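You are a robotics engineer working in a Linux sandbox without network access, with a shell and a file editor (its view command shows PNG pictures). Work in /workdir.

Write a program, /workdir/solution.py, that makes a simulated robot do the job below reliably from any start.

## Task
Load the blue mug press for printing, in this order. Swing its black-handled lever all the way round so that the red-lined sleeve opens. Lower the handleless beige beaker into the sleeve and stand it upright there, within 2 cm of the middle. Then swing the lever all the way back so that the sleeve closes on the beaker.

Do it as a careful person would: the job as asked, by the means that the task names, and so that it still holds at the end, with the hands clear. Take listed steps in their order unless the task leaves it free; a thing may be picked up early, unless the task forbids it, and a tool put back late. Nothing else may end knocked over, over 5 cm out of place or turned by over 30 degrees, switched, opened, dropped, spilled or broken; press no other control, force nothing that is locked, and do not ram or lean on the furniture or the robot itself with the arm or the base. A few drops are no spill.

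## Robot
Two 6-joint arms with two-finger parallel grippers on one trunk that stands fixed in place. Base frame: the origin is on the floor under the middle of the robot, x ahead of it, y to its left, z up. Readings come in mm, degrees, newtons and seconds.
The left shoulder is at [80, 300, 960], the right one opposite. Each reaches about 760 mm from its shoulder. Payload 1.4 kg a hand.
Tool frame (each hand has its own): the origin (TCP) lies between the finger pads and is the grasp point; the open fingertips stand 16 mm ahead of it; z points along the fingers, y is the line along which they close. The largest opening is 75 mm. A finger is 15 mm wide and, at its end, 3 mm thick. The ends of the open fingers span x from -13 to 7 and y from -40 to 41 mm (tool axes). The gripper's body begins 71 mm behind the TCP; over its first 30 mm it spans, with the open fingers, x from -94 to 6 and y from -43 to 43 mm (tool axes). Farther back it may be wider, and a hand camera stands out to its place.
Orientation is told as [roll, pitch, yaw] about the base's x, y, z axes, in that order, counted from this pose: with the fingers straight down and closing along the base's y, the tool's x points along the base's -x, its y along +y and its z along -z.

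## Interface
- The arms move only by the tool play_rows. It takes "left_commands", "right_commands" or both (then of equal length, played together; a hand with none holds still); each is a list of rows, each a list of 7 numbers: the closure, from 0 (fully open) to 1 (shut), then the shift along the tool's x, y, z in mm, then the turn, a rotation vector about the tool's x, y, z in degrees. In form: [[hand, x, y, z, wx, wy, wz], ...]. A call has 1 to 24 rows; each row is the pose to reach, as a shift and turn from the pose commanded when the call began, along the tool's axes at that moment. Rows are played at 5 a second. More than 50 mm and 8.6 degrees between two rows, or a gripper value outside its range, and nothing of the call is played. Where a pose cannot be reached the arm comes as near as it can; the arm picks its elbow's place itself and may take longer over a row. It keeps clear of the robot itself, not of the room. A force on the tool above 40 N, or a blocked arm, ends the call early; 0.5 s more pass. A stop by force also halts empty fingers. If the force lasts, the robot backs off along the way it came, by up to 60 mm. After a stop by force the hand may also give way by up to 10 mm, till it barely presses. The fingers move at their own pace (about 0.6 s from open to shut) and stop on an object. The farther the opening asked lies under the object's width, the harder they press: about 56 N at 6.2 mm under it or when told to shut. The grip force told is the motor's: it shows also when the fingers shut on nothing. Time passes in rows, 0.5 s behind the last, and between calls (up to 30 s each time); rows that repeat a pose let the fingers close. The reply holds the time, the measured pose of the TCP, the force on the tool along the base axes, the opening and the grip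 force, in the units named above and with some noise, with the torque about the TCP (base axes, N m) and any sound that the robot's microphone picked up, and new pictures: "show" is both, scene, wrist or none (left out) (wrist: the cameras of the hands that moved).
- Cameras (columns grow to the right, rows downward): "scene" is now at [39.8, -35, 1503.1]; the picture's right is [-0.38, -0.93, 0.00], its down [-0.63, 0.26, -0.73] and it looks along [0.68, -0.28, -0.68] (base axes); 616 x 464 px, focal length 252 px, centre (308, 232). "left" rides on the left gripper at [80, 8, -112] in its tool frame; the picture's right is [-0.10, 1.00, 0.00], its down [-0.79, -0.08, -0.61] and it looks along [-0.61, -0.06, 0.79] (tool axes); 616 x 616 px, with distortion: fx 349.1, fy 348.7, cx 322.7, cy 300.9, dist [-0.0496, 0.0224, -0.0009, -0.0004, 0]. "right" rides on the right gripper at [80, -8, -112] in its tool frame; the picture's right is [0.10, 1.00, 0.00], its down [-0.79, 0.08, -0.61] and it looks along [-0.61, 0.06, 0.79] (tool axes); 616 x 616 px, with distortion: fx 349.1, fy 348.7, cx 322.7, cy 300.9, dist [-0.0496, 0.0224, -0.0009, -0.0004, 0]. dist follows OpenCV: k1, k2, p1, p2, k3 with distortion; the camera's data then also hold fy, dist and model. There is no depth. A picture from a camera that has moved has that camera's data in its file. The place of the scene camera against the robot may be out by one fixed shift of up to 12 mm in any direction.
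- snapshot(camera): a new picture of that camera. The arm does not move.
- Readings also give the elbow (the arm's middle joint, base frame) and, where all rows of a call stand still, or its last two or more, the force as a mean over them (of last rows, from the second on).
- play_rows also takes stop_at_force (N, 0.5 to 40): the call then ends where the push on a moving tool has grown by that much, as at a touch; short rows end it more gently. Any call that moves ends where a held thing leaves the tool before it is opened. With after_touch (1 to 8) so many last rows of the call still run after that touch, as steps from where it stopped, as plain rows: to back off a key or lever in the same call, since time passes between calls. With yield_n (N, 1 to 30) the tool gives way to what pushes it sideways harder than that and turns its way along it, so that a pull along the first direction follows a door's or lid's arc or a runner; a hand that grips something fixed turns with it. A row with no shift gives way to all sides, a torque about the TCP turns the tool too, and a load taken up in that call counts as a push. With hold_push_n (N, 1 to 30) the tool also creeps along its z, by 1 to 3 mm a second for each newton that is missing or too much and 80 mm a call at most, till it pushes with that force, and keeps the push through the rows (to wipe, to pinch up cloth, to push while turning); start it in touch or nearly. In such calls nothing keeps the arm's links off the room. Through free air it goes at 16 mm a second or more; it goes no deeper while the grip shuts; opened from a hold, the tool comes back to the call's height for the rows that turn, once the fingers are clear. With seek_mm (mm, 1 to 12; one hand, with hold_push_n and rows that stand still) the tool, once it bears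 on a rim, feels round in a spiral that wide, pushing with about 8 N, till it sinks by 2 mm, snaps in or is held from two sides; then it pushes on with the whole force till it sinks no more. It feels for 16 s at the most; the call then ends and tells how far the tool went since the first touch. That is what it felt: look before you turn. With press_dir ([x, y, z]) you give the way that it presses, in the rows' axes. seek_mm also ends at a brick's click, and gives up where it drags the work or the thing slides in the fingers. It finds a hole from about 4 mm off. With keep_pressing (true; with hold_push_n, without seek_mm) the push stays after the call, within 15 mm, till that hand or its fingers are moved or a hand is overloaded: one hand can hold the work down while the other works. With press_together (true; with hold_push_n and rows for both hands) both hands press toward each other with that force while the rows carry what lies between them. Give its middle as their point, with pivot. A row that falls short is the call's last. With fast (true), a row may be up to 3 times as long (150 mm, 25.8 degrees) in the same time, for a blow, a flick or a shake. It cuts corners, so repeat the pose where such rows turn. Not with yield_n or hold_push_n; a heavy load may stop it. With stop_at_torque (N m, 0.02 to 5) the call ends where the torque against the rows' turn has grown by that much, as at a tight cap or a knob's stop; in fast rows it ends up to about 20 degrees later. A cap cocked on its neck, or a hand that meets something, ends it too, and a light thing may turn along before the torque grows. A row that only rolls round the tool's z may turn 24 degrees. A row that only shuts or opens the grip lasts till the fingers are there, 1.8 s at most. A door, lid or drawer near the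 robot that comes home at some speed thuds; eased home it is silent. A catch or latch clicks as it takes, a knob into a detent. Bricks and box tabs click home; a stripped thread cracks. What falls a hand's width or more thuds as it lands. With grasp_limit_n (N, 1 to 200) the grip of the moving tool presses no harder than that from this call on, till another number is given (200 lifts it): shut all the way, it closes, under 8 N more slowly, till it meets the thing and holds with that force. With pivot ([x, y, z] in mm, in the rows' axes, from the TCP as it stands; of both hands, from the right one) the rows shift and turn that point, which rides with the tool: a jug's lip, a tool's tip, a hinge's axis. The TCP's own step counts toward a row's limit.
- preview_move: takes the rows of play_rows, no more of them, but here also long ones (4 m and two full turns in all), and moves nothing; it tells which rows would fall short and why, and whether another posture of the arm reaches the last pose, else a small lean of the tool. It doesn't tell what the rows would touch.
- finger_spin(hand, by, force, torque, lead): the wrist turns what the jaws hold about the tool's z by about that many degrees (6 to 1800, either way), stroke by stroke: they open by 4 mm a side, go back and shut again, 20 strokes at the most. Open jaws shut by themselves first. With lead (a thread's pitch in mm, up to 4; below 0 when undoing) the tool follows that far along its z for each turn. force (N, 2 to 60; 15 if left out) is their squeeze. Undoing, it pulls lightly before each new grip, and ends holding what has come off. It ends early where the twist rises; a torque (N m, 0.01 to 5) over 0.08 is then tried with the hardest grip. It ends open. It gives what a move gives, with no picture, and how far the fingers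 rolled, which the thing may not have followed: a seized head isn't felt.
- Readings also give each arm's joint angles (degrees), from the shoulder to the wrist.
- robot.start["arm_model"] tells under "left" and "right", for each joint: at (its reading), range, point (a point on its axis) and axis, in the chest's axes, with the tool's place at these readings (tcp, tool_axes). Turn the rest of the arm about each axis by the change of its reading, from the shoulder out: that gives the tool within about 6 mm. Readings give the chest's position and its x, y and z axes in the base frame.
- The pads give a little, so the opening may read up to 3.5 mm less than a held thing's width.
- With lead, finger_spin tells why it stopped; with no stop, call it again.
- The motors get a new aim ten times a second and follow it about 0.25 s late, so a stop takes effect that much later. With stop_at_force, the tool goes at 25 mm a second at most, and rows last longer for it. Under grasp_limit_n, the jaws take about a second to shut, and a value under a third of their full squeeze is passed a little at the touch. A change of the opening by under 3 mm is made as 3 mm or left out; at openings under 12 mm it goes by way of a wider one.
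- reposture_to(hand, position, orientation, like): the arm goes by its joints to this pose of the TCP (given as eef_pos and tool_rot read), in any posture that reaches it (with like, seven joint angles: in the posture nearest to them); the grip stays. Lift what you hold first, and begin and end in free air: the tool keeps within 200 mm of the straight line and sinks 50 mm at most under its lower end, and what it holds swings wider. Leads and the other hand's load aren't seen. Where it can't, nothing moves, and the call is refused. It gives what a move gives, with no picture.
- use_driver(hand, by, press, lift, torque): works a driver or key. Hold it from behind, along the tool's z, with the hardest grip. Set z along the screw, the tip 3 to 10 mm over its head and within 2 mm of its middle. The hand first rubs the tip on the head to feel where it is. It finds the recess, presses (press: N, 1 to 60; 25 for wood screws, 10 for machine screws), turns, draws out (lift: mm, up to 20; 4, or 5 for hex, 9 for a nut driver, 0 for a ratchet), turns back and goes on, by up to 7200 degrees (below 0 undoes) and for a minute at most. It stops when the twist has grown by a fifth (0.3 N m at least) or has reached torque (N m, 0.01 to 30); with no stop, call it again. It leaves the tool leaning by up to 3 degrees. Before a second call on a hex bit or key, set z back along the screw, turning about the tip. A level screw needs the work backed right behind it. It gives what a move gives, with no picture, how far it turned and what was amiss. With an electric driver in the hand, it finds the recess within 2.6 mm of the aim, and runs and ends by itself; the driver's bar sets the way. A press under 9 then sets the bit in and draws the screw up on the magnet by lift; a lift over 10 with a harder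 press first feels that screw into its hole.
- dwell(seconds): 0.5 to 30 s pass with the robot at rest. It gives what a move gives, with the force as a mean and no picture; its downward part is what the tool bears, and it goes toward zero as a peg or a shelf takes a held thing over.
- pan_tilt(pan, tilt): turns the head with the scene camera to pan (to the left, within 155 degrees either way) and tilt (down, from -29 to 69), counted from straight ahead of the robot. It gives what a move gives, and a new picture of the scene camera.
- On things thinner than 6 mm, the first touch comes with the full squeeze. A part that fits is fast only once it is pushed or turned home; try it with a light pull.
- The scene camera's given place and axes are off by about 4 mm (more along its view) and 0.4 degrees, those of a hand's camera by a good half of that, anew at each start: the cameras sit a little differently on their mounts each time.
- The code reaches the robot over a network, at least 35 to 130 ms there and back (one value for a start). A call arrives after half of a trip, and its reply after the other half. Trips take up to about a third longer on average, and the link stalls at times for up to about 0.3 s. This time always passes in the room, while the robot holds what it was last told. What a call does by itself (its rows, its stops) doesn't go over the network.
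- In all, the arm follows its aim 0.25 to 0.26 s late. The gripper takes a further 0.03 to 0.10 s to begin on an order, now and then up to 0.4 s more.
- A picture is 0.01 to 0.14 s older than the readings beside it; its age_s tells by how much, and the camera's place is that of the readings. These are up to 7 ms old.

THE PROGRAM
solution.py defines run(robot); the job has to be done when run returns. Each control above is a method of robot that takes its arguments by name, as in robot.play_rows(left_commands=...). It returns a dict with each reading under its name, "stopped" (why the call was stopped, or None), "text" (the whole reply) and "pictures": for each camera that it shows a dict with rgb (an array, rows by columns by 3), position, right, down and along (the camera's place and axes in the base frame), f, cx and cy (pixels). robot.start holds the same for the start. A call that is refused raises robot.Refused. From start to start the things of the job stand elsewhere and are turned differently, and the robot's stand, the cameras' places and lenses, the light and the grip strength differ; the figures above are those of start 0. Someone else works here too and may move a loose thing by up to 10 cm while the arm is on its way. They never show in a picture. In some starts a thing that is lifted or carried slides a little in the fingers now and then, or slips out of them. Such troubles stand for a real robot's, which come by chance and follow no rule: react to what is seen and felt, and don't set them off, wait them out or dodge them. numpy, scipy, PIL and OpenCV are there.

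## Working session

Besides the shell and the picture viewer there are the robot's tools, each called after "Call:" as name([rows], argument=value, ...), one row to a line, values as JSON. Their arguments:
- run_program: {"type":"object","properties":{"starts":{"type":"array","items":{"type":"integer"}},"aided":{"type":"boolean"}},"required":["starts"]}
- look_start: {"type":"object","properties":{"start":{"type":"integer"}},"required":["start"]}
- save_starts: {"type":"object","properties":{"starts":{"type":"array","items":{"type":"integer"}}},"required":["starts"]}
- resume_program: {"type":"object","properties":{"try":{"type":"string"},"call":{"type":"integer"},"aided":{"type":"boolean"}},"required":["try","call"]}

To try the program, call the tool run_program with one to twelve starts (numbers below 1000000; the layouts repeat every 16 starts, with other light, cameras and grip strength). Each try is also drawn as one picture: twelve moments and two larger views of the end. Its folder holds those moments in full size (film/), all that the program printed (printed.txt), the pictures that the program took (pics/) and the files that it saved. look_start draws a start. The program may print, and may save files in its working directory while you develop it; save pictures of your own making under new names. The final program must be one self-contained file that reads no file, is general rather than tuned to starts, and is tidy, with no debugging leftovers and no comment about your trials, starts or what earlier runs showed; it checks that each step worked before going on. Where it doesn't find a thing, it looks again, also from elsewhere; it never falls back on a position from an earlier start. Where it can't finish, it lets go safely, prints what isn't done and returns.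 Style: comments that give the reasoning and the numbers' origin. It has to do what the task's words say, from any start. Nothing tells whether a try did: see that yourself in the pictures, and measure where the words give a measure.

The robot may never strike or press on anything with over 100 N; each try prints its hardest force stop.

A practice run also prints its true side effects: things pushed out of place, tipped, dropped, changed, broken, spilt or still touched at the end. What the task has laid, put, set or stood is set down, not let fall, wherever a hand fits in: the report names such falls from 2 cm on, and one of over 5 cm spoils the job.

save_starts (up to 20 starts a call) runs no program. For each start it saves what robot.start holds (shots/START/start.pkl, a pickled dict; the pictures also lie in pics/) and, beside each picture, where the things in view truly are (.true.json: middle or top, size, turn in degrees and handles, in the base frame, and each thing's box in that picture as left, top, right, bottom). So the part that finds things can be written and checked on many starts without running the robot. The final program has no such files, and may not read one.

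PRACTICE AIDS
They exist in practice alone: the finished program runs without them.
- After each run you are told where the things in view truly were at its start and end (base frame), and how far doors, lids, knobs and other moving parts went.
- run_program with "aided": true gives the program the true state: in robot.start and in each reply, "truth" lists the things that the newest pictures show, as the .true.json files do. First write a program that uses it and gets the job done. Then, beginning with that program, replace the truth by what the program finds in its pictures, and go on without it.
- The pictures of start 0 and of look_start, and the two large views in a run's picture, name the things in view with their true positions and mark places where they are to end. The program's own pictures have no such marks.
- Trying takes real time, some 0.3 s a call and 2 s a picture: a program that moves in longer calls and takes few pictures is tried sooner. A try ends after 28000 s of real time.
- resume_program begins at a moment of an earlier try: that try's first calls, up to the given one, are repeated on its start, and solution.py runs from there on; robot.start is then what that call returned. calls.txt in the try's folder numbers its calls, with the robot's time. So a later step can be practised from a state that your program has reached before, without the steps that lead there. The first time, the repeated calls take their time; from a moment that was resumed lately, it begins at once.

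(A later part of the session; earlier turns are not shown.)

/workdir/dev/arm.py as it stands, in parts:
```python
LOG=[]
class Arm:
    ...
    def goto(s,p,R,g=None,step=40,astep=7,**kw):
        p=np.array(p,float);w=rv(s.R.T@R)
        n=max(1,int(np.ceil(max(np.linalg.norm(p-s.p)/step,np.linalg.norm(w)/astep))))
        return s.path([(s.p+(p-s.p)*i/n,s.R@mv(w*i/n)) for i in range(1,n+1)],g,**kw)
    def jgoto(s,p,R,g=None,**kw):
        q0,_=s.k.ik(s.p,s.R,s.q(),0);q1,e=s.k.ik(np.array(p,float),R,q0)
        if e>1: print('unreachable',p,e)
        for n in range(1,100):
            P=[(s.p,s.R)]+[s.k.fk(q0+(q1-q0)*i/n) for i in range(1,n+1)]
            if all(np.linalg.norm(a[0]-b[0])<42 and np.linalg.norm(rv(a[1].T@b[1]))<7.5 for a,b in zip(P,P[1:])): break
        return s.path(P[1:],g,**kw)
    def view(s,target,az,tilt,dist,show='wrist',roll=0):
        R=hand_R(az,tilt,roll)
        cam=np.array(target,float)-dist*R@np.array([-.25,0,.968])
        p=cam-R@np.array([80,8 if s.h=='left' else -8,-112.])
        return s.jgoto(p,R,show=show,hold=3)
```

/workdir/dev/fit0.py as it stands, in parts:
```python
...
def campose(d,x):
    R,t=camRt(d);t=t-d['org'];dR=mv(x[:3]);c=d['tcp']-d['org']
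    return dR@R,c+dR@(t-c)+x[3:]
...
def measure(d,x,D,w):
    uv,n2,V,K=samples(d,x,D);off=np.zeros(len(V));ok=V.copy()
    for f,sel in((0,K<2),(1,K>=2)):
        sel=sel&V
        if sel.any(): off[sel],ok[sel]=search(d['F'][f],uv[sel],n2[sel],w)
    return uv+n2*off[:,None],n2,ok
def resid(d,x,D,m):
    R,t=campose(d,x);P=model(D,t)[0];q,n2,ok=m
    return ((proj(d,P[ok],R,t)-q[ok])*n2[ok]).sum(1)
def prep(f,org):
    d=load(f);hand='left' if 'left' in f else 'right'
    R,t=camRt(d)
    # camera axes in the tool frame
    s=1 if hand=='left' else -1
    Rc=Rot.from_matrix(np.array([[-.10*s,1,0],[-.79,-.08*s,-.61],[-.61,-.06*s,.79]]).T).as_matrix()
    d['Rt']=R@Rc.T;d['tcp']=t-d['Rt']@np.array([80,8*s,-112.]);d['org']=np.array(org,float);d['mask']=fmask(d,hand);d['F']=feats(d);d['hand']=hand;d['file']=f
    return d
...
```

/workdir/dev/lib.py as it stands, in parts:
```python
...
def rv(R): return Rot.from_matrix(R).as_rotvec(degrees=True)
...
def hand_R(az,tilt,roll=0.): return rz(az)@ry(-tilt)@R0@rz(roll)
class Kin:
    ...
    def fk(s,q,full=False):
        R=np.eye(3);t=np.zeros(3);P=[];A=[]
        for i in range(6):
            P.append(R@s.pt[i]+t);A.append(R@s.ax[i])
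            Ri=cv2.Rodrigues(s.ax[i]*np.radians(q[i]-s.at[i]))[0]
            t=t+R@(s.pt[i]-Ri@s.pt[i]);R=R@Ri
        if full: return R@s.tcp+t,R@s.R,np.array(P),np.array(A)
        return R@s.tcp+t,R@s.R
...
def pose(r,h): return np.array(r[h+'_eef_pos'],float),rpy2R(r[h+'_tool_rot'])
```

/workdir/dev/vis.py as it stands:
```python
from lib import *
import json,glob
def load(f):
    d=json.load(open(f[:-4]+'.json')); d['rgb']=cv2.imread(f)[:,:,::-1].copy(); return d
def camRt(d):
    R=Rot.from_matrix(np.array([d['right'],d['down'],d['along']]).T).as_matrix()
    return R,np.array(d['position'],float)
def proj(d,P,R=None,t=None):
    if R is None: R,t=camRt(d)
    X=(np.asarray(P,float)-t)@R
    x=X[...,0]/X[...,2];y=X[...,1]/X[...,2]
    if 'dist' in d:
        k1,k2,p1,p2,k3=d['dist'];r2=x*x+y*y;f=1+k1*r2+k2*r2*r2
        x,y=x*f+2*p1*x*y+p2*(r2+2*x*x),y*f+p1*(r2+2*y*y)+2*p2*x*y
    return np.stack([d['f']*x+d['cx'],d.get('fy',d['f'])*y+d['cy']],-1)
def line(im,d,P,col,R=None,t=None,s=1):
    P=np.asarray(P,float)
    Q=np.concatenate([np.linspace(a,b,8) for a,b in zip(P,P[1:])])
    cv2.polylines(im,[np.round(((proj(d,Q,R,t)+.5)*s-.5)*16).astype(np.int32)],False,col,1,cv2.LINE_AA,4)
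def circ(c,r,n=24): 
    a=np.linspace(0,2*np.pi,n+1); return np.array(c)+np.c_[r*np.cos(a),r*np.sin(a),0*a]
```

View /workdir/m1.png

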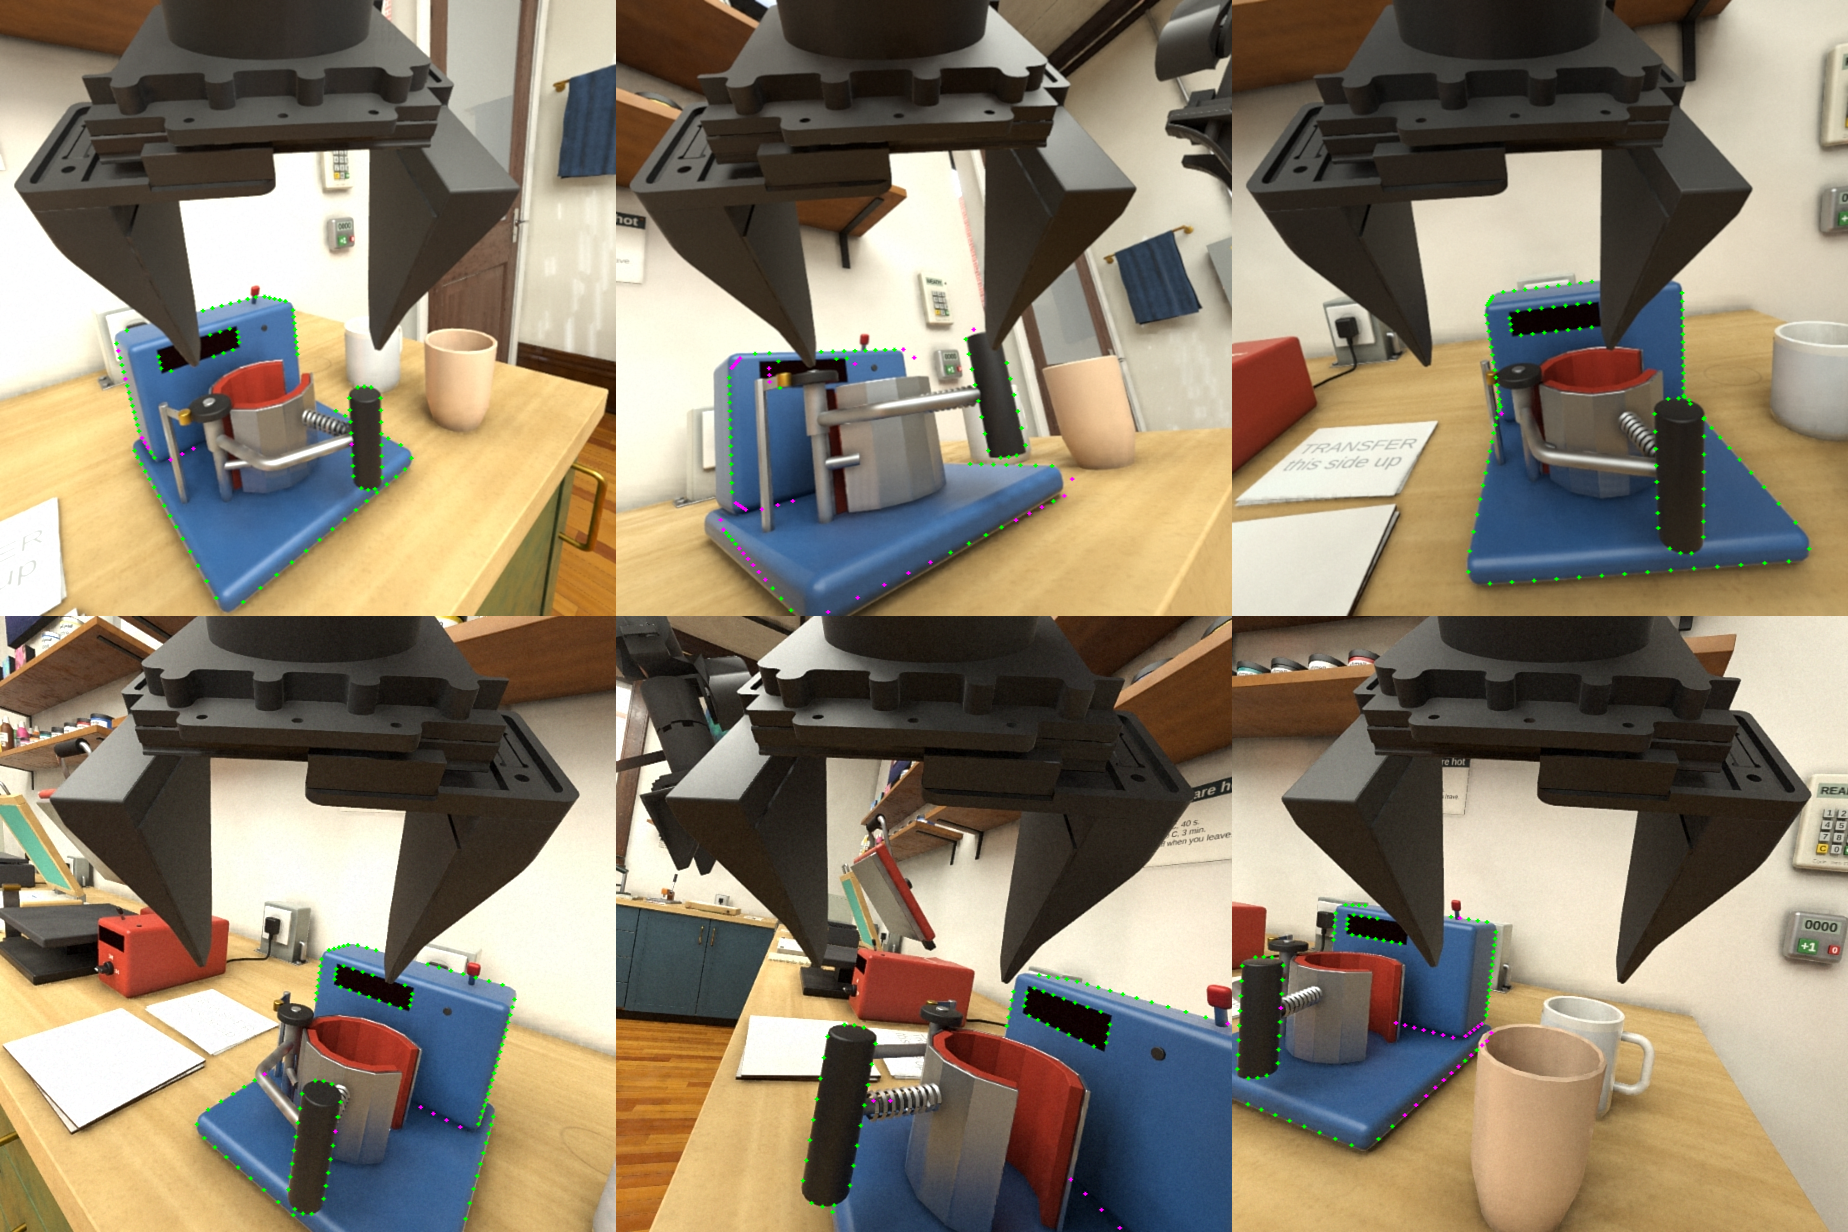

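```bash
cd /workdir/dev; cat > rect.py <<'E'
from fit0 import *
D,fs,xs=pickle.load(open('ba1.pkl','rb'))
def rect(d,x,c,z,half=70,s=5):
    R,t=campose(d,x)
    g=(np.arange(2*half*s)+.5)/s-half
    X,Y=np.meshgrid(c[0]-g,c[1]-g,indexing='ij')
    uv=proj(d,np.stack([X,Y,X*0+z],-1),R,t).astype(np.float32)
    im=cv2.remap(d['rgb'],uv[...,0],uv[...,1],cv2.INTER_CUBIC)[:,:,::-1].copy()
    for k in range(-half,half+1,10):
        for j in range(-half,half+1,10): cv2.circle(im,((half+k)*s,(half+j)*s),1 if k and j else 2,(0,255,0),-1)
    return im
if __name__=='__main__':
    ims=[]
    for i in(10,11,0): ims.append(rect(prep(fs[i],(598,0,880)),xs[i],(-70,-220),106,60))
    for i in(0,6,7): ims.append(rect(prep(fs[i],(598,0,880)),xs[i],(0,0),114,60))
    cv2.imwrite('/workdir/m1.png',np.vstack([np.hstack(ims[:3]),np.hstack(ims[3:])]))
E
python3 rect.py
```

```text
(no output)
```

View /workdir/m1.png

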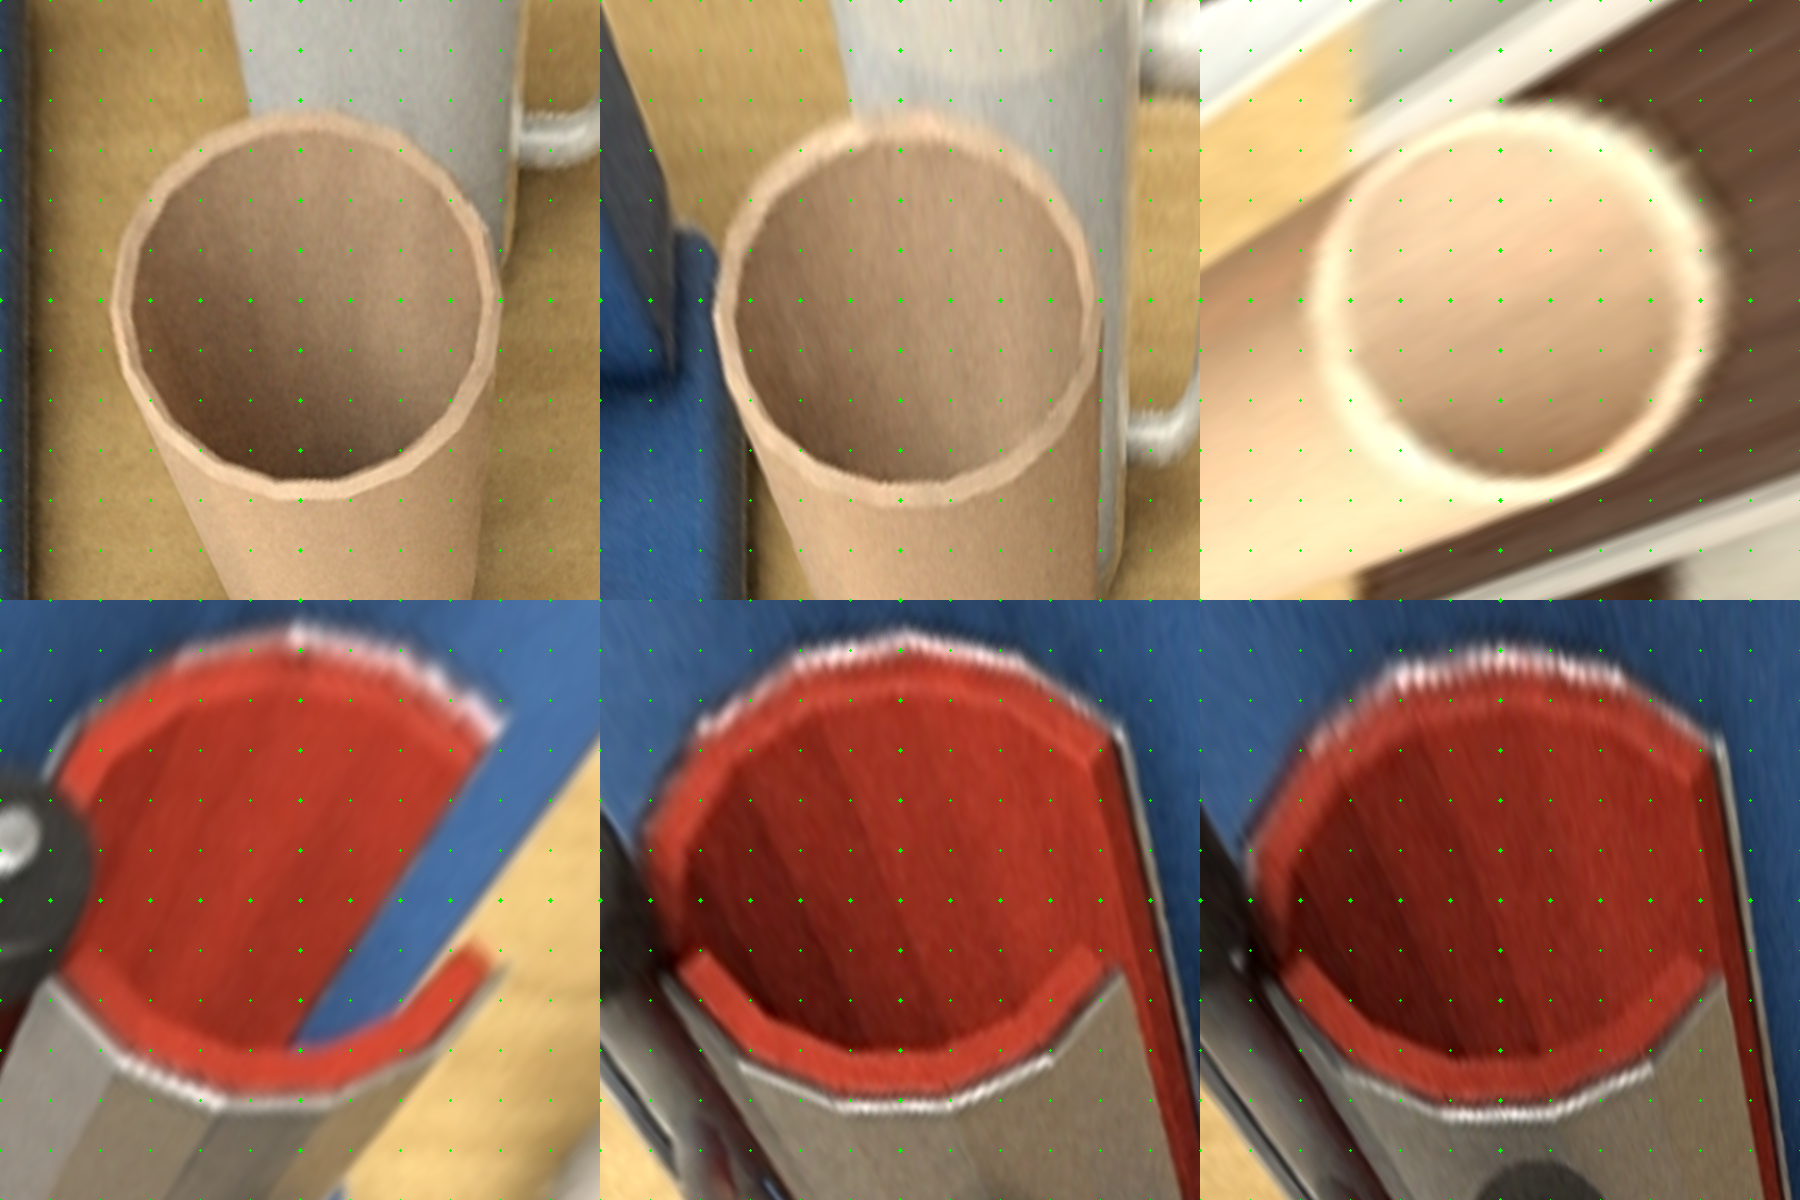

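```bash
cd /workdir/dev; cat > rect2.py <<'E'
from fit0 import *
D,fs,xs=pickle.load(open('ba1.pkl','rb'))
def side(d,x,c,half=60,s=5,z0=-5,n=None):
    R,t=campose(d,x)
    v=np.r_[np.array(c)-t[:2],0] if n is None else np.array(n,float);v/=np.linalg.norm(v);u=np.array([v[1],-v[0],0])
    g=(np.arange(2*half*s)+.5)/s
    Z,U=np.meshgrid(z0+2*half-g,g-half,indexing='ij')
    P=np.r_[c,0]+U[...,None]*u+Z[...,None]*np.array([0,0,1])
    uv=proj(d,P,R,t).astype(np.float32)
    im=cv2.remap(d['rgb'],uv[...,0],uv[...,1],cv2.INTER_CUBIC)[:,:,::-1].copy()
    for k in range(-half,half+1,10):
        for z in range(0,200,10): 
            cv2.circle(im,((half+k)*s,(z0+2*half-z)*s),1 if k else 2,(0,255,0),-1)
            if k==-half: cv2.putText(im,str(z),(4,(z0+2*half-z)*s),0,.4,(0,120,0))
    return im
if __name__=='__main__':
    ims=[]
    for i in(12,1,11): ims.append(side(prep(fs[i],(598,0,880)),xs[i],(-70,-220)))
    ims.append(side(prep(fs[3],(598,0,880)),xs[3],(-25,0),z0=20))
    ims.append(side(prep(fs[1],(598,0,880)),xs[1],(-8,64),z0=20))
    ims.append(side(prep(fs[9],(598,0,880)),xs[9],(-75,-15),z0=20,n=(-.25,1,0)))
    cv2.imwrite('/workdir/m1.png',np.vstack([np.hstack(ims[:3]),np.hstack(ims[3:])]))
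E
python3 rect2.py
```

```text
(no output)
```

View /workdir/m1.png

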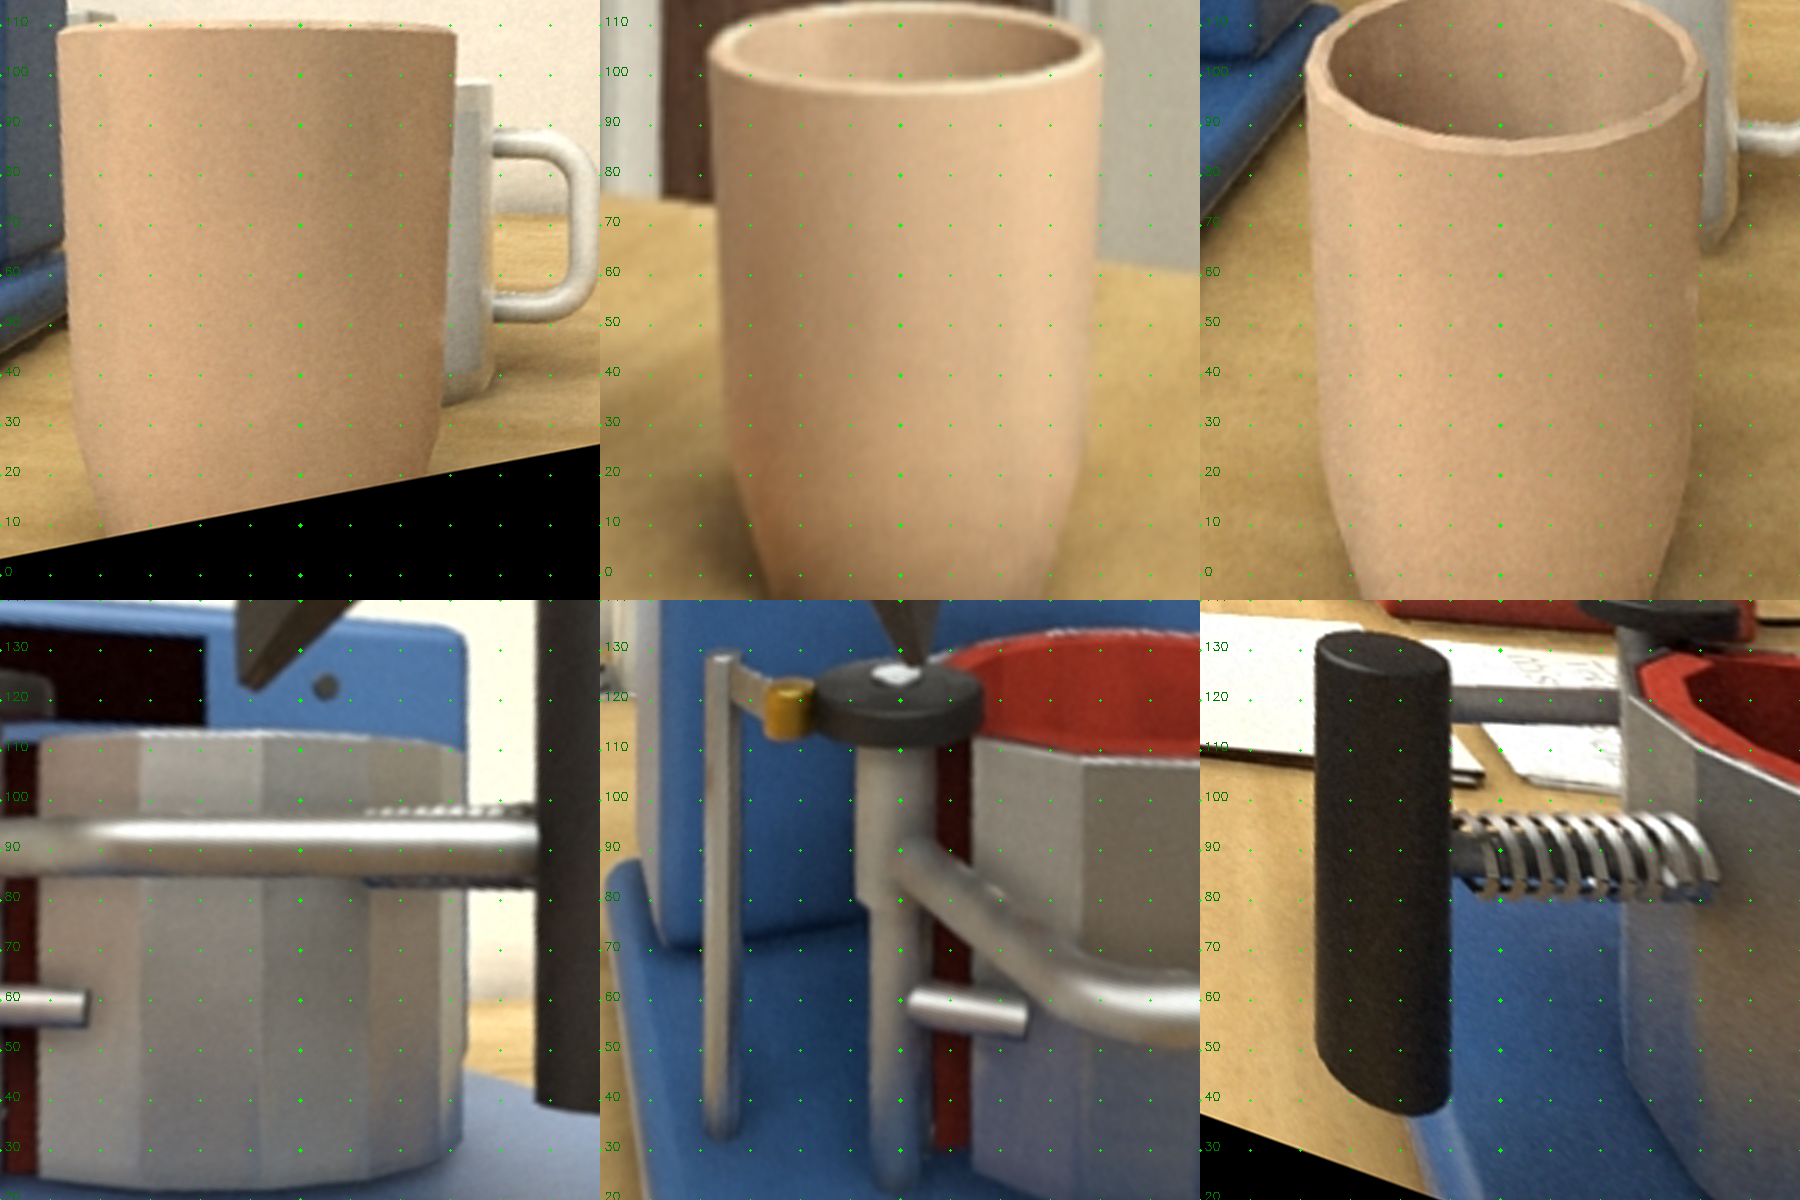

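```bash
cd /workdir/dev; cat > jo.py <<'E'
from fit0 import *
np.set_printoptions(suppress=True,linewidth=200)
D,fs,xs=pickle.load(open('ba1.pkl','rb'))
L=[r for r in pickle.load(open('/workdir/runs/004_start0/log.pkl','rb')) if r.get('pictures') and 'scene' not in r['pictures']]
st=pickle.load(open('/workdir/shots/0/start.pkl','rb'))
for hand,I in(('left',[0,1,3,4,5]),('right',[6,7,8,9,10,11,12])):
    K=Kin(st,hand);ds=[prep(fs[i],(598,0,880)) for i in I]
    ms=[measure(d,xs[i],D,2) for d,i in zip(ds,I)]
    qs=[np.array(L[i][hand+'_joint angles'])[K.idx] for i in I]
    for i,q,d in zip(I,qs,ds):
        p,R=pose(L[i],hand);pf,Rf=K.fk(q);print(q,(pf-p).round(1),rv(Rf@R.T).round(1), 'cam in tool',(R.T@(np.array(d['position'])-p)).round(1), rv(R.T@camRt(d)[0]).round(2))
    def X(z,q):
        p0,R0_=K.fk(q);p1,R1=K.fk(q+z[:6]);return np.r_[rv(R1@R0_.T),p1-p0+R1@z[6:9]+z[9:12]]
    for pri in([5]*6+[.01]*6,[5]*6+[2]*3+[.01]*3,[5]*6+[10]*3+[10]*3):
        z=least_squares(lambda z:np.concatenate([X(z,q)-xs[i] for q,i in zip(qs,I)]+[z/pri]),np.zeros(12)).x
        r=least_squares(lambda z:np.concatenate([resid(d,X(z,q),D,m) for d,q,m in zip(ds,qs,ms)]+[z/pri]),z,loss='soft_l1')
        print(hand,r.x.round(2),'med px',np.median(abs(r.fun)).round(2))
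        for d,q,m,i in zip(ds,qs,ms,I): print('   ',(xs[i]-X(r.x,q)).round(1),np.median(abs(resid(d,X(r.x,q),D,m))).round(2))
E
python3 jo.py
```

```text
[30.  20.2 56.1 65.4 89.9  0.2] [0.2 0.7 0.2] [-0.  -0.1  0.1] cam in tool [  79.1    8.2 -113. ] [-28.47 -31.37  91.81]
[30.  19.7 74.1 41.9 90.   0.3] [-0.1  0.2 -0.6] [ 0.1  0.1 -0.1] cam in tool [  78.6    8.2 -113. ] [-28.35 -31.37  91.84]
[ 40.6   1.4 121.8  -7.8 127.4  16.4] [ 0.2 -0.   0.1] [-0.  -0.1  0. ] cam in tool [  78.5    7.9 -112. ] [-28.43 -31.45  91.8 ]
[ 37.8  35.   40.8  73.9 118.7  39.7] [-0.1  0.9 -0.1] [0.  0.  0.1] cam in tool [  78.7    8.4 -113.1] [-28.44 -31.35  91.81]
[ 12.5  31.6  53.4  61.7  58.8 -37.6] [-0.3 -0.3  0.1] [ 0.  0. -0.] cam in tool [  78.4    7.5 -113.1] [-28.35 -31.34  91.81]
left [ 0.14  0.28  1.05  0.46 -0.41 -3.92  0.01 -0.   -0.01 -0.    0.   -0.  ] med px 1.32
    [ 0.4 -0.1 -0.  -3.1  2.7  3.8] 1.07
    [ 0.6  0.2 -0.1 -1.   1.1  2.2] 0.51
    [ 0.6 -0.4 -0.3  3.9 -1.1 -1.4] 1.61
    [ 0.3  0.  -0.3 -1.2 -2.6  1.9] 2.29
    [ 0.2  0.2 -0.2 -0.3  3.1  3.4] 1.24
left [-0.21  0.25  0.67  0.43 -0.5  -4.49  4.02 -3.26 -0.33  0.   -0.    0.  ] med px 0.83
    [ 0.3  0.5  0.2 -0.6  1.4  3.6] 0.86
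    [ 0.6  0.7  0.   0.8 -0.1  2. ] 0.7
    [ 0.4 -0.1 -0.3  3.3  0.3 -0.5] 0.9
    [ 0.3  0.3 -0.1 -0.2 -1.3  2.1] 1.15
    [ 0.1  0.9 -0.1  1.7 -0.8  3.4] 0.63
left [ 0.23 -0.14  1.44  0.78 -0.37 -4.24 11.23 -2.12  2.85  7.61 -1.39 12.12] med px 0.51
    [ 0.  -0.2  0.3 -0.9  0.3  0.5] 0.85
    [ 0.3  0.   0.2  0.3 -0.7 -0.3] 0.66
    [ 0.1 -0.6 -0.1  0.1 -0.  -1.2] 0.4
    [-0.1 -0.2  0.   0.4 -0.3 -1.7] 0.38
    [-0.   0.1  0.1 -0.6 -0.3  0.4] 0.47
[34.9 27.1 45.9 69.4 93.   3.9] [0.1 0.1 0.2] [ 0.  0. -0.] cam in tool [  79.5   -7.8 -111.1] [-30.59 -27.72  81.15]
[34.9 25.2 66.4 44.  93.2  3.5] [-0.2  0.5 -0.6] [0. 0. 0.] cam in tool [  79.8   -7.4 -111.1] [-30.6  -27.8   81.15]
[ 32.1   0.6 123.5 -13.7  87.4  -0.6] [-0.2  0.5  0.2] [ 0.  0. -0.] cam in tool [  80.2   -7.7 -111.4] [-30.54 -27.75  81.14]
[ 19.6  26.4  65.1  48.   57.3 -32.9] [ 0.3 -0.3  0.3] [-0.  -0.1 -0.1] cam in tool [  79.9   -8.  -111.3] [-30.57 -27.81  81.11]
[11.  25.7 51.8 75.  90.7  0.9] [ 0.1  0.  -0.2] [-0.   0.1 -0. ] cam in tool [  79.4   -7.4 -111.1] [-30.5  -27.75  81.18]
[11.1 -0.8 98.5 37.5 90.6  0.9] [-0.2  0.4 -0.5] [-0.1  0.1  0.1] cam in tool [  79.8   -7.5 -111. ] [-30.52 -27.71  81.14]
[ 11.3 -17.5 139.6 -11.7  91.2   0.7] [-0.3  0.1 -0.6] [-0.   0.1 -0. ] cam in tool [  80.2   -7.5 -111.4] [-30.5  -27.76  81.16]
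right [ 1.72 -1.2   0.45 -1.32  1.39 -2.95  0.    0.   -0.   -0.01 -0.   -0.  ] med px 1.67
    [ 0.  -0.5  0.1 -2.4 -0.2 -2.8] 0.85
    [-0.2 -0.4  0.3 -2.1 -0.3 -3.4] 1.56
    [-0.6 -0.9 -0.8 -6.2 -1.7  1. ] 4.56
    [ 0.1 -1.2 -0.2 -2.6 -3.6 -1.6] 2.46
    [ 0.4 -0.7  0.1 -3.7 -4.4 -3. ] 1.48
    [ 0.  -0.8 -0.  -4.6 -5.4  0. ] 2.12
    [-0.9 -0.5 -2.3 -6.5  7.4  6. ] 4.18
right [ 1.55 -1.52  0.43 -1.66  1.38 -2.88  5.64  2.01  2.29 -0.01 -0.   -0.  ] med px 1.66
    [-0.4  0.   0.3 -0.2  0.8 -0.7] 1.08
    [-0.7  0.1  0.6 -0.8  0.2 -1.5] 2.22
    [-1.  -0.3 -0.6 -6.7 -2.4  3.2] 4.02
    [-0.1 -0.6  0.  -1.9 -1.4  0.7] 2.06
    [ 0.2 -0.   0.3 -0.7 -4.2 -1. ] 1.25
    [-0.2 -0.1  0.2 -3.1 -5.6  2.6] 1.45
    [-1.1  0.1 -2.1 -7.2  6.7  8.6] 4.0
right [  0.67   0.76  -1.48  -1.88   0.89  -3.93  -3.56  -0.53  -4.39 -15.35   1.21  -5.49] med px 0.74
    [-0.   0.   0.1  0.2 -0.5  0.1] 0.29
    [-0.2  0.2  0.4  0.6  0.5 -1. ] 1.6
    [-0.3  0.  -0.6 -1.3  0.2 -0.1] 0.73
    [-0.  -0.2 -0.1 -0.3  0.3  0.7] 1.25
    [ 0.3 -0.2  0.  -0.9 -0.6  0.2] 0.81
    [ 0.3 -0.2  0.  -0.5 -1.8 -1.5] 0.73
    [-0.2  0.1 -2.   1.2 11.4  2.1] 0.46
```

```bash
cd /workdir/dev; cat > camchk.py <<'E'
from fit0 import *
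np.set_printoptions(suppress=True,linewidth=200)
for hand in('left','right'):
    ims=[]
    for s in range(16):
        st=pickle.load(open(f'/workdir/shots/{s}/start.pkl','rb'));d=st['pictures'][hand]
        p,R=pose(st,hand);print(hand,s,(R.T@(d['position']-p)).round(1), rv(R.T@camRt(d)[0]).round(2),d['f'],d['cx'],d['cy'],d['dist'])
        ims.append(d['rgb'][230:330,200:440])
    cv2.imwrite(f'/workdir/m_{hand}.png',cv2.resize(np.vstack([np.hstack(ims[i:i+4]) for i in range(0,16,4)]),None,fx=2,fy=2)[:,:,::-1])
E
python3 camchk.py
```

```text
left 0 [  79.5    8.3 -113.2] [-28.47 -31.31  91.84] 349.1 322.7 300.9 [-0.0496  0.0224 -0.0009 -0.0004  0.    ]
left 1 [  79.4    7.4 -113.2] [-28.58 -31.37  91.87] 349.1 322.7 300.9 [-0.0496  0.0224 -0.0009 -0.0004  0.    ]
left 2 [  79.5    8.1 -113.2] [-28.44 -31.46  91.8 ] 349.1 322.7 300.9 [-0.0496  0.0224 -0.0009 -0.0004  0.    ]
left 3 [  79.7    7.9 -112.9] [-28.48 -31.28  91.83] 349.1 322.7 300.9 [-0.0496  0.0224 -0.0009 -0.0004  0.    ]
left 4 [  79.7    8.2 -112.9] [-28.57 -31.47  91.74] 349.1 322.7 300.9 [-0.0496  0.0224 -0.0009 -0.0004  0.    ]
left 5 [  79.5    8.  -113.4] [-28.4  -31.39  91.8 ] 349.1 322.7 300.9 [-0.0496  0.0224 -0.0009 -0.0004  0.    ]
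left 6 [  79.3    7.8 -113.1] [-28.39 -31.32  91.81] 349.1 322.7 300.9 [-0.0496  0.0224 -0.0009 -0.0004  0.    ]
left 7 [  79.8    8.1 -113.3] [-28.46 -31.34  91.8 ] 349.1 322.7 300.9 [-0.0496  0.0224 -0.0009 -0.0004  0.    ]
left 8 [  79.7    8.1 -113.2] [-28.36 -31.34  91.81] 349.1 322.7 300.9 [-0.0496  0.0224 -0.0009 -0.0004  0.    ]
left 9 [  79.3    7.7 -113. ] [-28.46 -31.31  91.8 ] 349.1 322.7 300.9 [-0.0496  0.0224 -0.0009 -0.0004  0.    ]
left 10 [  79.6    7.8 -112.9] [-28.44 -31.28  91.67] 349.1 322.7 300.9 [-0.0496  0.0224 -0.0009 -0.0004  0.    ]
left 11 [  79.3    7.6 -113.4] [-28.45 -31.45  91.74] 349.1 322.7 300.9 [-0.0496  0.0224 -0.0009 -0.0004  0.    ]
left 12 [  79.6    7.9 -113.4] [-28.58 -31.33  91.81] 349.1 322.7 300.9 [-0.0496  0.0224 -0.0009 -0.0004  0.    ]
left 13 [  79.6    7.8 -112.8] [-28.47 -31.41  91.78] 349.1 322.7 300.9 [-0.0496  0.0224 -0.0009 -0.0004  0.    ]
left 14 [  79.7    7.4 -112.8] [-28.35 -31.36  91.74] 349.1 322.7 300.9 [-0.0496  0.0224 -0.0009 -0.0004  0.    ]
left 15 [  79.7    7.9 -112.8] [-28.45 -31.25  91.74] 349.1 322.7 300.9 [-0.0496  0.0224 -0.0009 -0.0004  0.    ]
right 0 [  79.4   -7.6 -110.9] [-30.67 -27.71  81.19] 349.1 322.7 300.9 [-0.0496  0.0224 -0.0009 -0.0004  0.    ]
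right 1 [  79.7   -7.9 -111.3] [-30.67 -27.81  81.12] 349.1 322.7 300.9 [-0.0496  0.0224 -0.0009 -0.0004  0.    ]
right 2 [  79.7   -7.4 -111. ] [-30.54 -27.76  81.1 ] 349.1 322.7 300.9 [-0.0496  0.0224 -0.0009 -0.0004  0.    ]
right 3 [  79.5   -7.8 -111.1] [-30.65 -27.66  81.1 ] 349.1 322.7 300.9 [-0.0496  0.0224 -0.0009 -0.0004  0.    ]
right 4 [  79.3   -7.2 -111.2] [-30.66 -27.83  81.03] 349.1 322.7 300.9 [-0.0496  0.0224 -0.0009 -0.0004  0.    ]
right 5 [  80.4   -7.6 -110.9] [-30.57 -27.77  81.11] 349.1 322.7 300.9 [-0.0496  0.0224 -0.0009 -0.0004  0.    ]
right 6 [  79.7   -7.2 -111.4] [-30.47 -27.72  81.13] 349.1 322.7 300.9 [-0.0496  0.0224 -0.0009 -0.0004  0.    ]
right 7 [  79.8   -7.4 -111.2] [-30.55 -27.71  81.15] 349.1 322.7 300.9 [-0.0496  0.0224 -0.0009 -0.0004  0.    ]
right 8 [  79.4   -7.6 -111.2] [-30.47 -27.66  81.18] 349.1 322.7 300.9 [-0.0496  0.0224 -0.0009 -0.0004  0.    ]
right 9 [  79.4   -7.9 -111. ] [-30.51 -27.69  81.1 ] 349.1 322.7 300.9 [-0.0496  0.0224 -0.0009 -0.0004  0.    ]
right 10 [  79.3   -7.1 -111.4] [-30.55 -27.77  81.07] 349.1 322.7 300.9 [-0.0496  0.0224 -0.0009 -0.0004  0.    ]
right 11 [  79.6   -7.9 -110.9] [-30.58 -27.83  81.09] 349.1 322.7 300.9 [-0.0496  0.0224 -0.0009 -0.0004  0.    ]
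right 12 [  79.5   -7.3 -111.1] [-30.66 -27.71  81.16] 349.1 322.7 300.9 [-0.0496  0.0224 -0.0009 -0.0004  0.    ]
right 13 [  79.6   -8.3 -111. ] [-30.54 -27.73  81.09] 349.1 322.7 300.9 [-0.0496  0.0224 -0.0009 -0.0004  0.    ]
right 14 [  79.7   -8.3 -111.4] [-30.51 -27.62  81.12] 349.1 322.7 300.9 [-0.0496  0.0224 -0.0009 -0.0004  0.    ]
right 15 [  79.7   -7.5 -111. ] [-30.52 -27.64  81.05] 349.1 322.7 300.9 [-0.0496  0.0224 -0.0009 -0.0004  0.    ]
```

View /workdir/m_right.png

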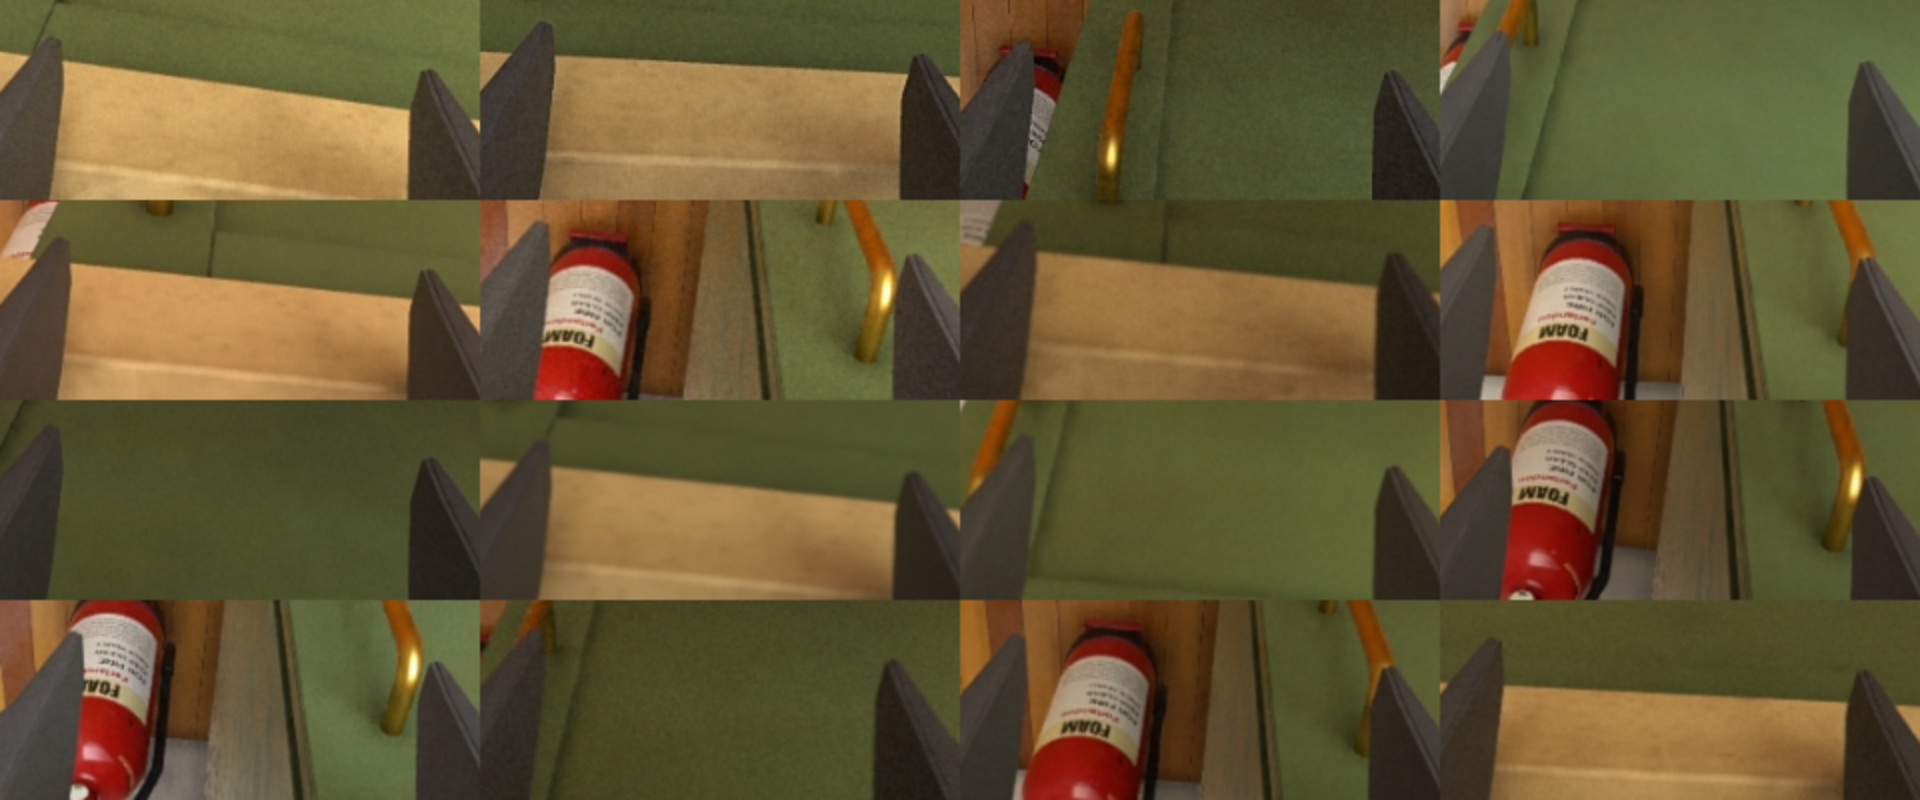

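```bash
cd /workdir/dev && cat > ex2.py <<'E'
def run(robot):
    L=Arm(robot,'left');Rr=Arm(robot,'right')
    for a,y in((L,300),(Rr,-300)):
        a.goto(a.p+[-60,0,60],a.R)
        a.goto([340,y,1100],hand_R(0,30))
    P=np.array([470,-20,1130.])
    Rr.jgoto(P,hand_R(10,65),show='wrist',hold=3)
    for g in(.3,.6,.85,1):
        Rr.goto(Rr.p,Rr.R,g,show='wrist',hold=5)
    L.view(P+[-30,0,10],-75,65,260)
    L.view(P+[-10,0,10],-60,55,230)
    L.view(P+[-100,0,10],-80,75,330)
    Rr.goto(Rr.p,Rr.R,0,hold=5)
    L.view(P+[-100,0,10],-80,75,330)
    L.jgoto([420,220,1130],hand_R(-10,65),show='wrist',hold=3)
    for g in(.3,.6,.85,1):
        L.goto(L.p,L.R,g,show='wrist',hold=5)
    pickle.dump(LOG,open('log.pkl','wb'))
E
cat lib.py arm.py ex2.py > ../solution.py
python3 - <<'E'
import pickle,numpy as np,cv2
ims=[]
for s in range(16):
    d=pickle.load(open(f'/workdir/shots/{s}/start.pkl','rb'))['pictures']['scene']
    import json
    b=[t for t in json.load(open(f'/workdir/shots/{s}/pics/000_scene.true.json'))['things'] if t['name']=='bisque beaker'][0]['box']
    cx,cy=(b[0]+b[2])//2,(b[1]+b[3])//2
    im=d['rgb'][cy-55:cy+45,cx-60:cx+40]
    f=cv2.GaussianBlur(im.astype(np.float32),(0,0),.8)+4
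    l=np.log(f); pk=l[...,0]-l[...,1]-.42*(l[...,1]-l[...,2])
    g=np.clip(100+pk*900,0,255).astype(np.uint8)
    ims.append(np.hstack([im,np.dstack([g]*3)]))
cv2.imwrite('/workdir/m2.png',cv2.resize(np.vstack([np.hstack(ims[i:i+4]) for i in range(0,16,4)]),None,fx=2.3,fy=2.3)[:,:,::-1])
E
```

```text
(no output)
```

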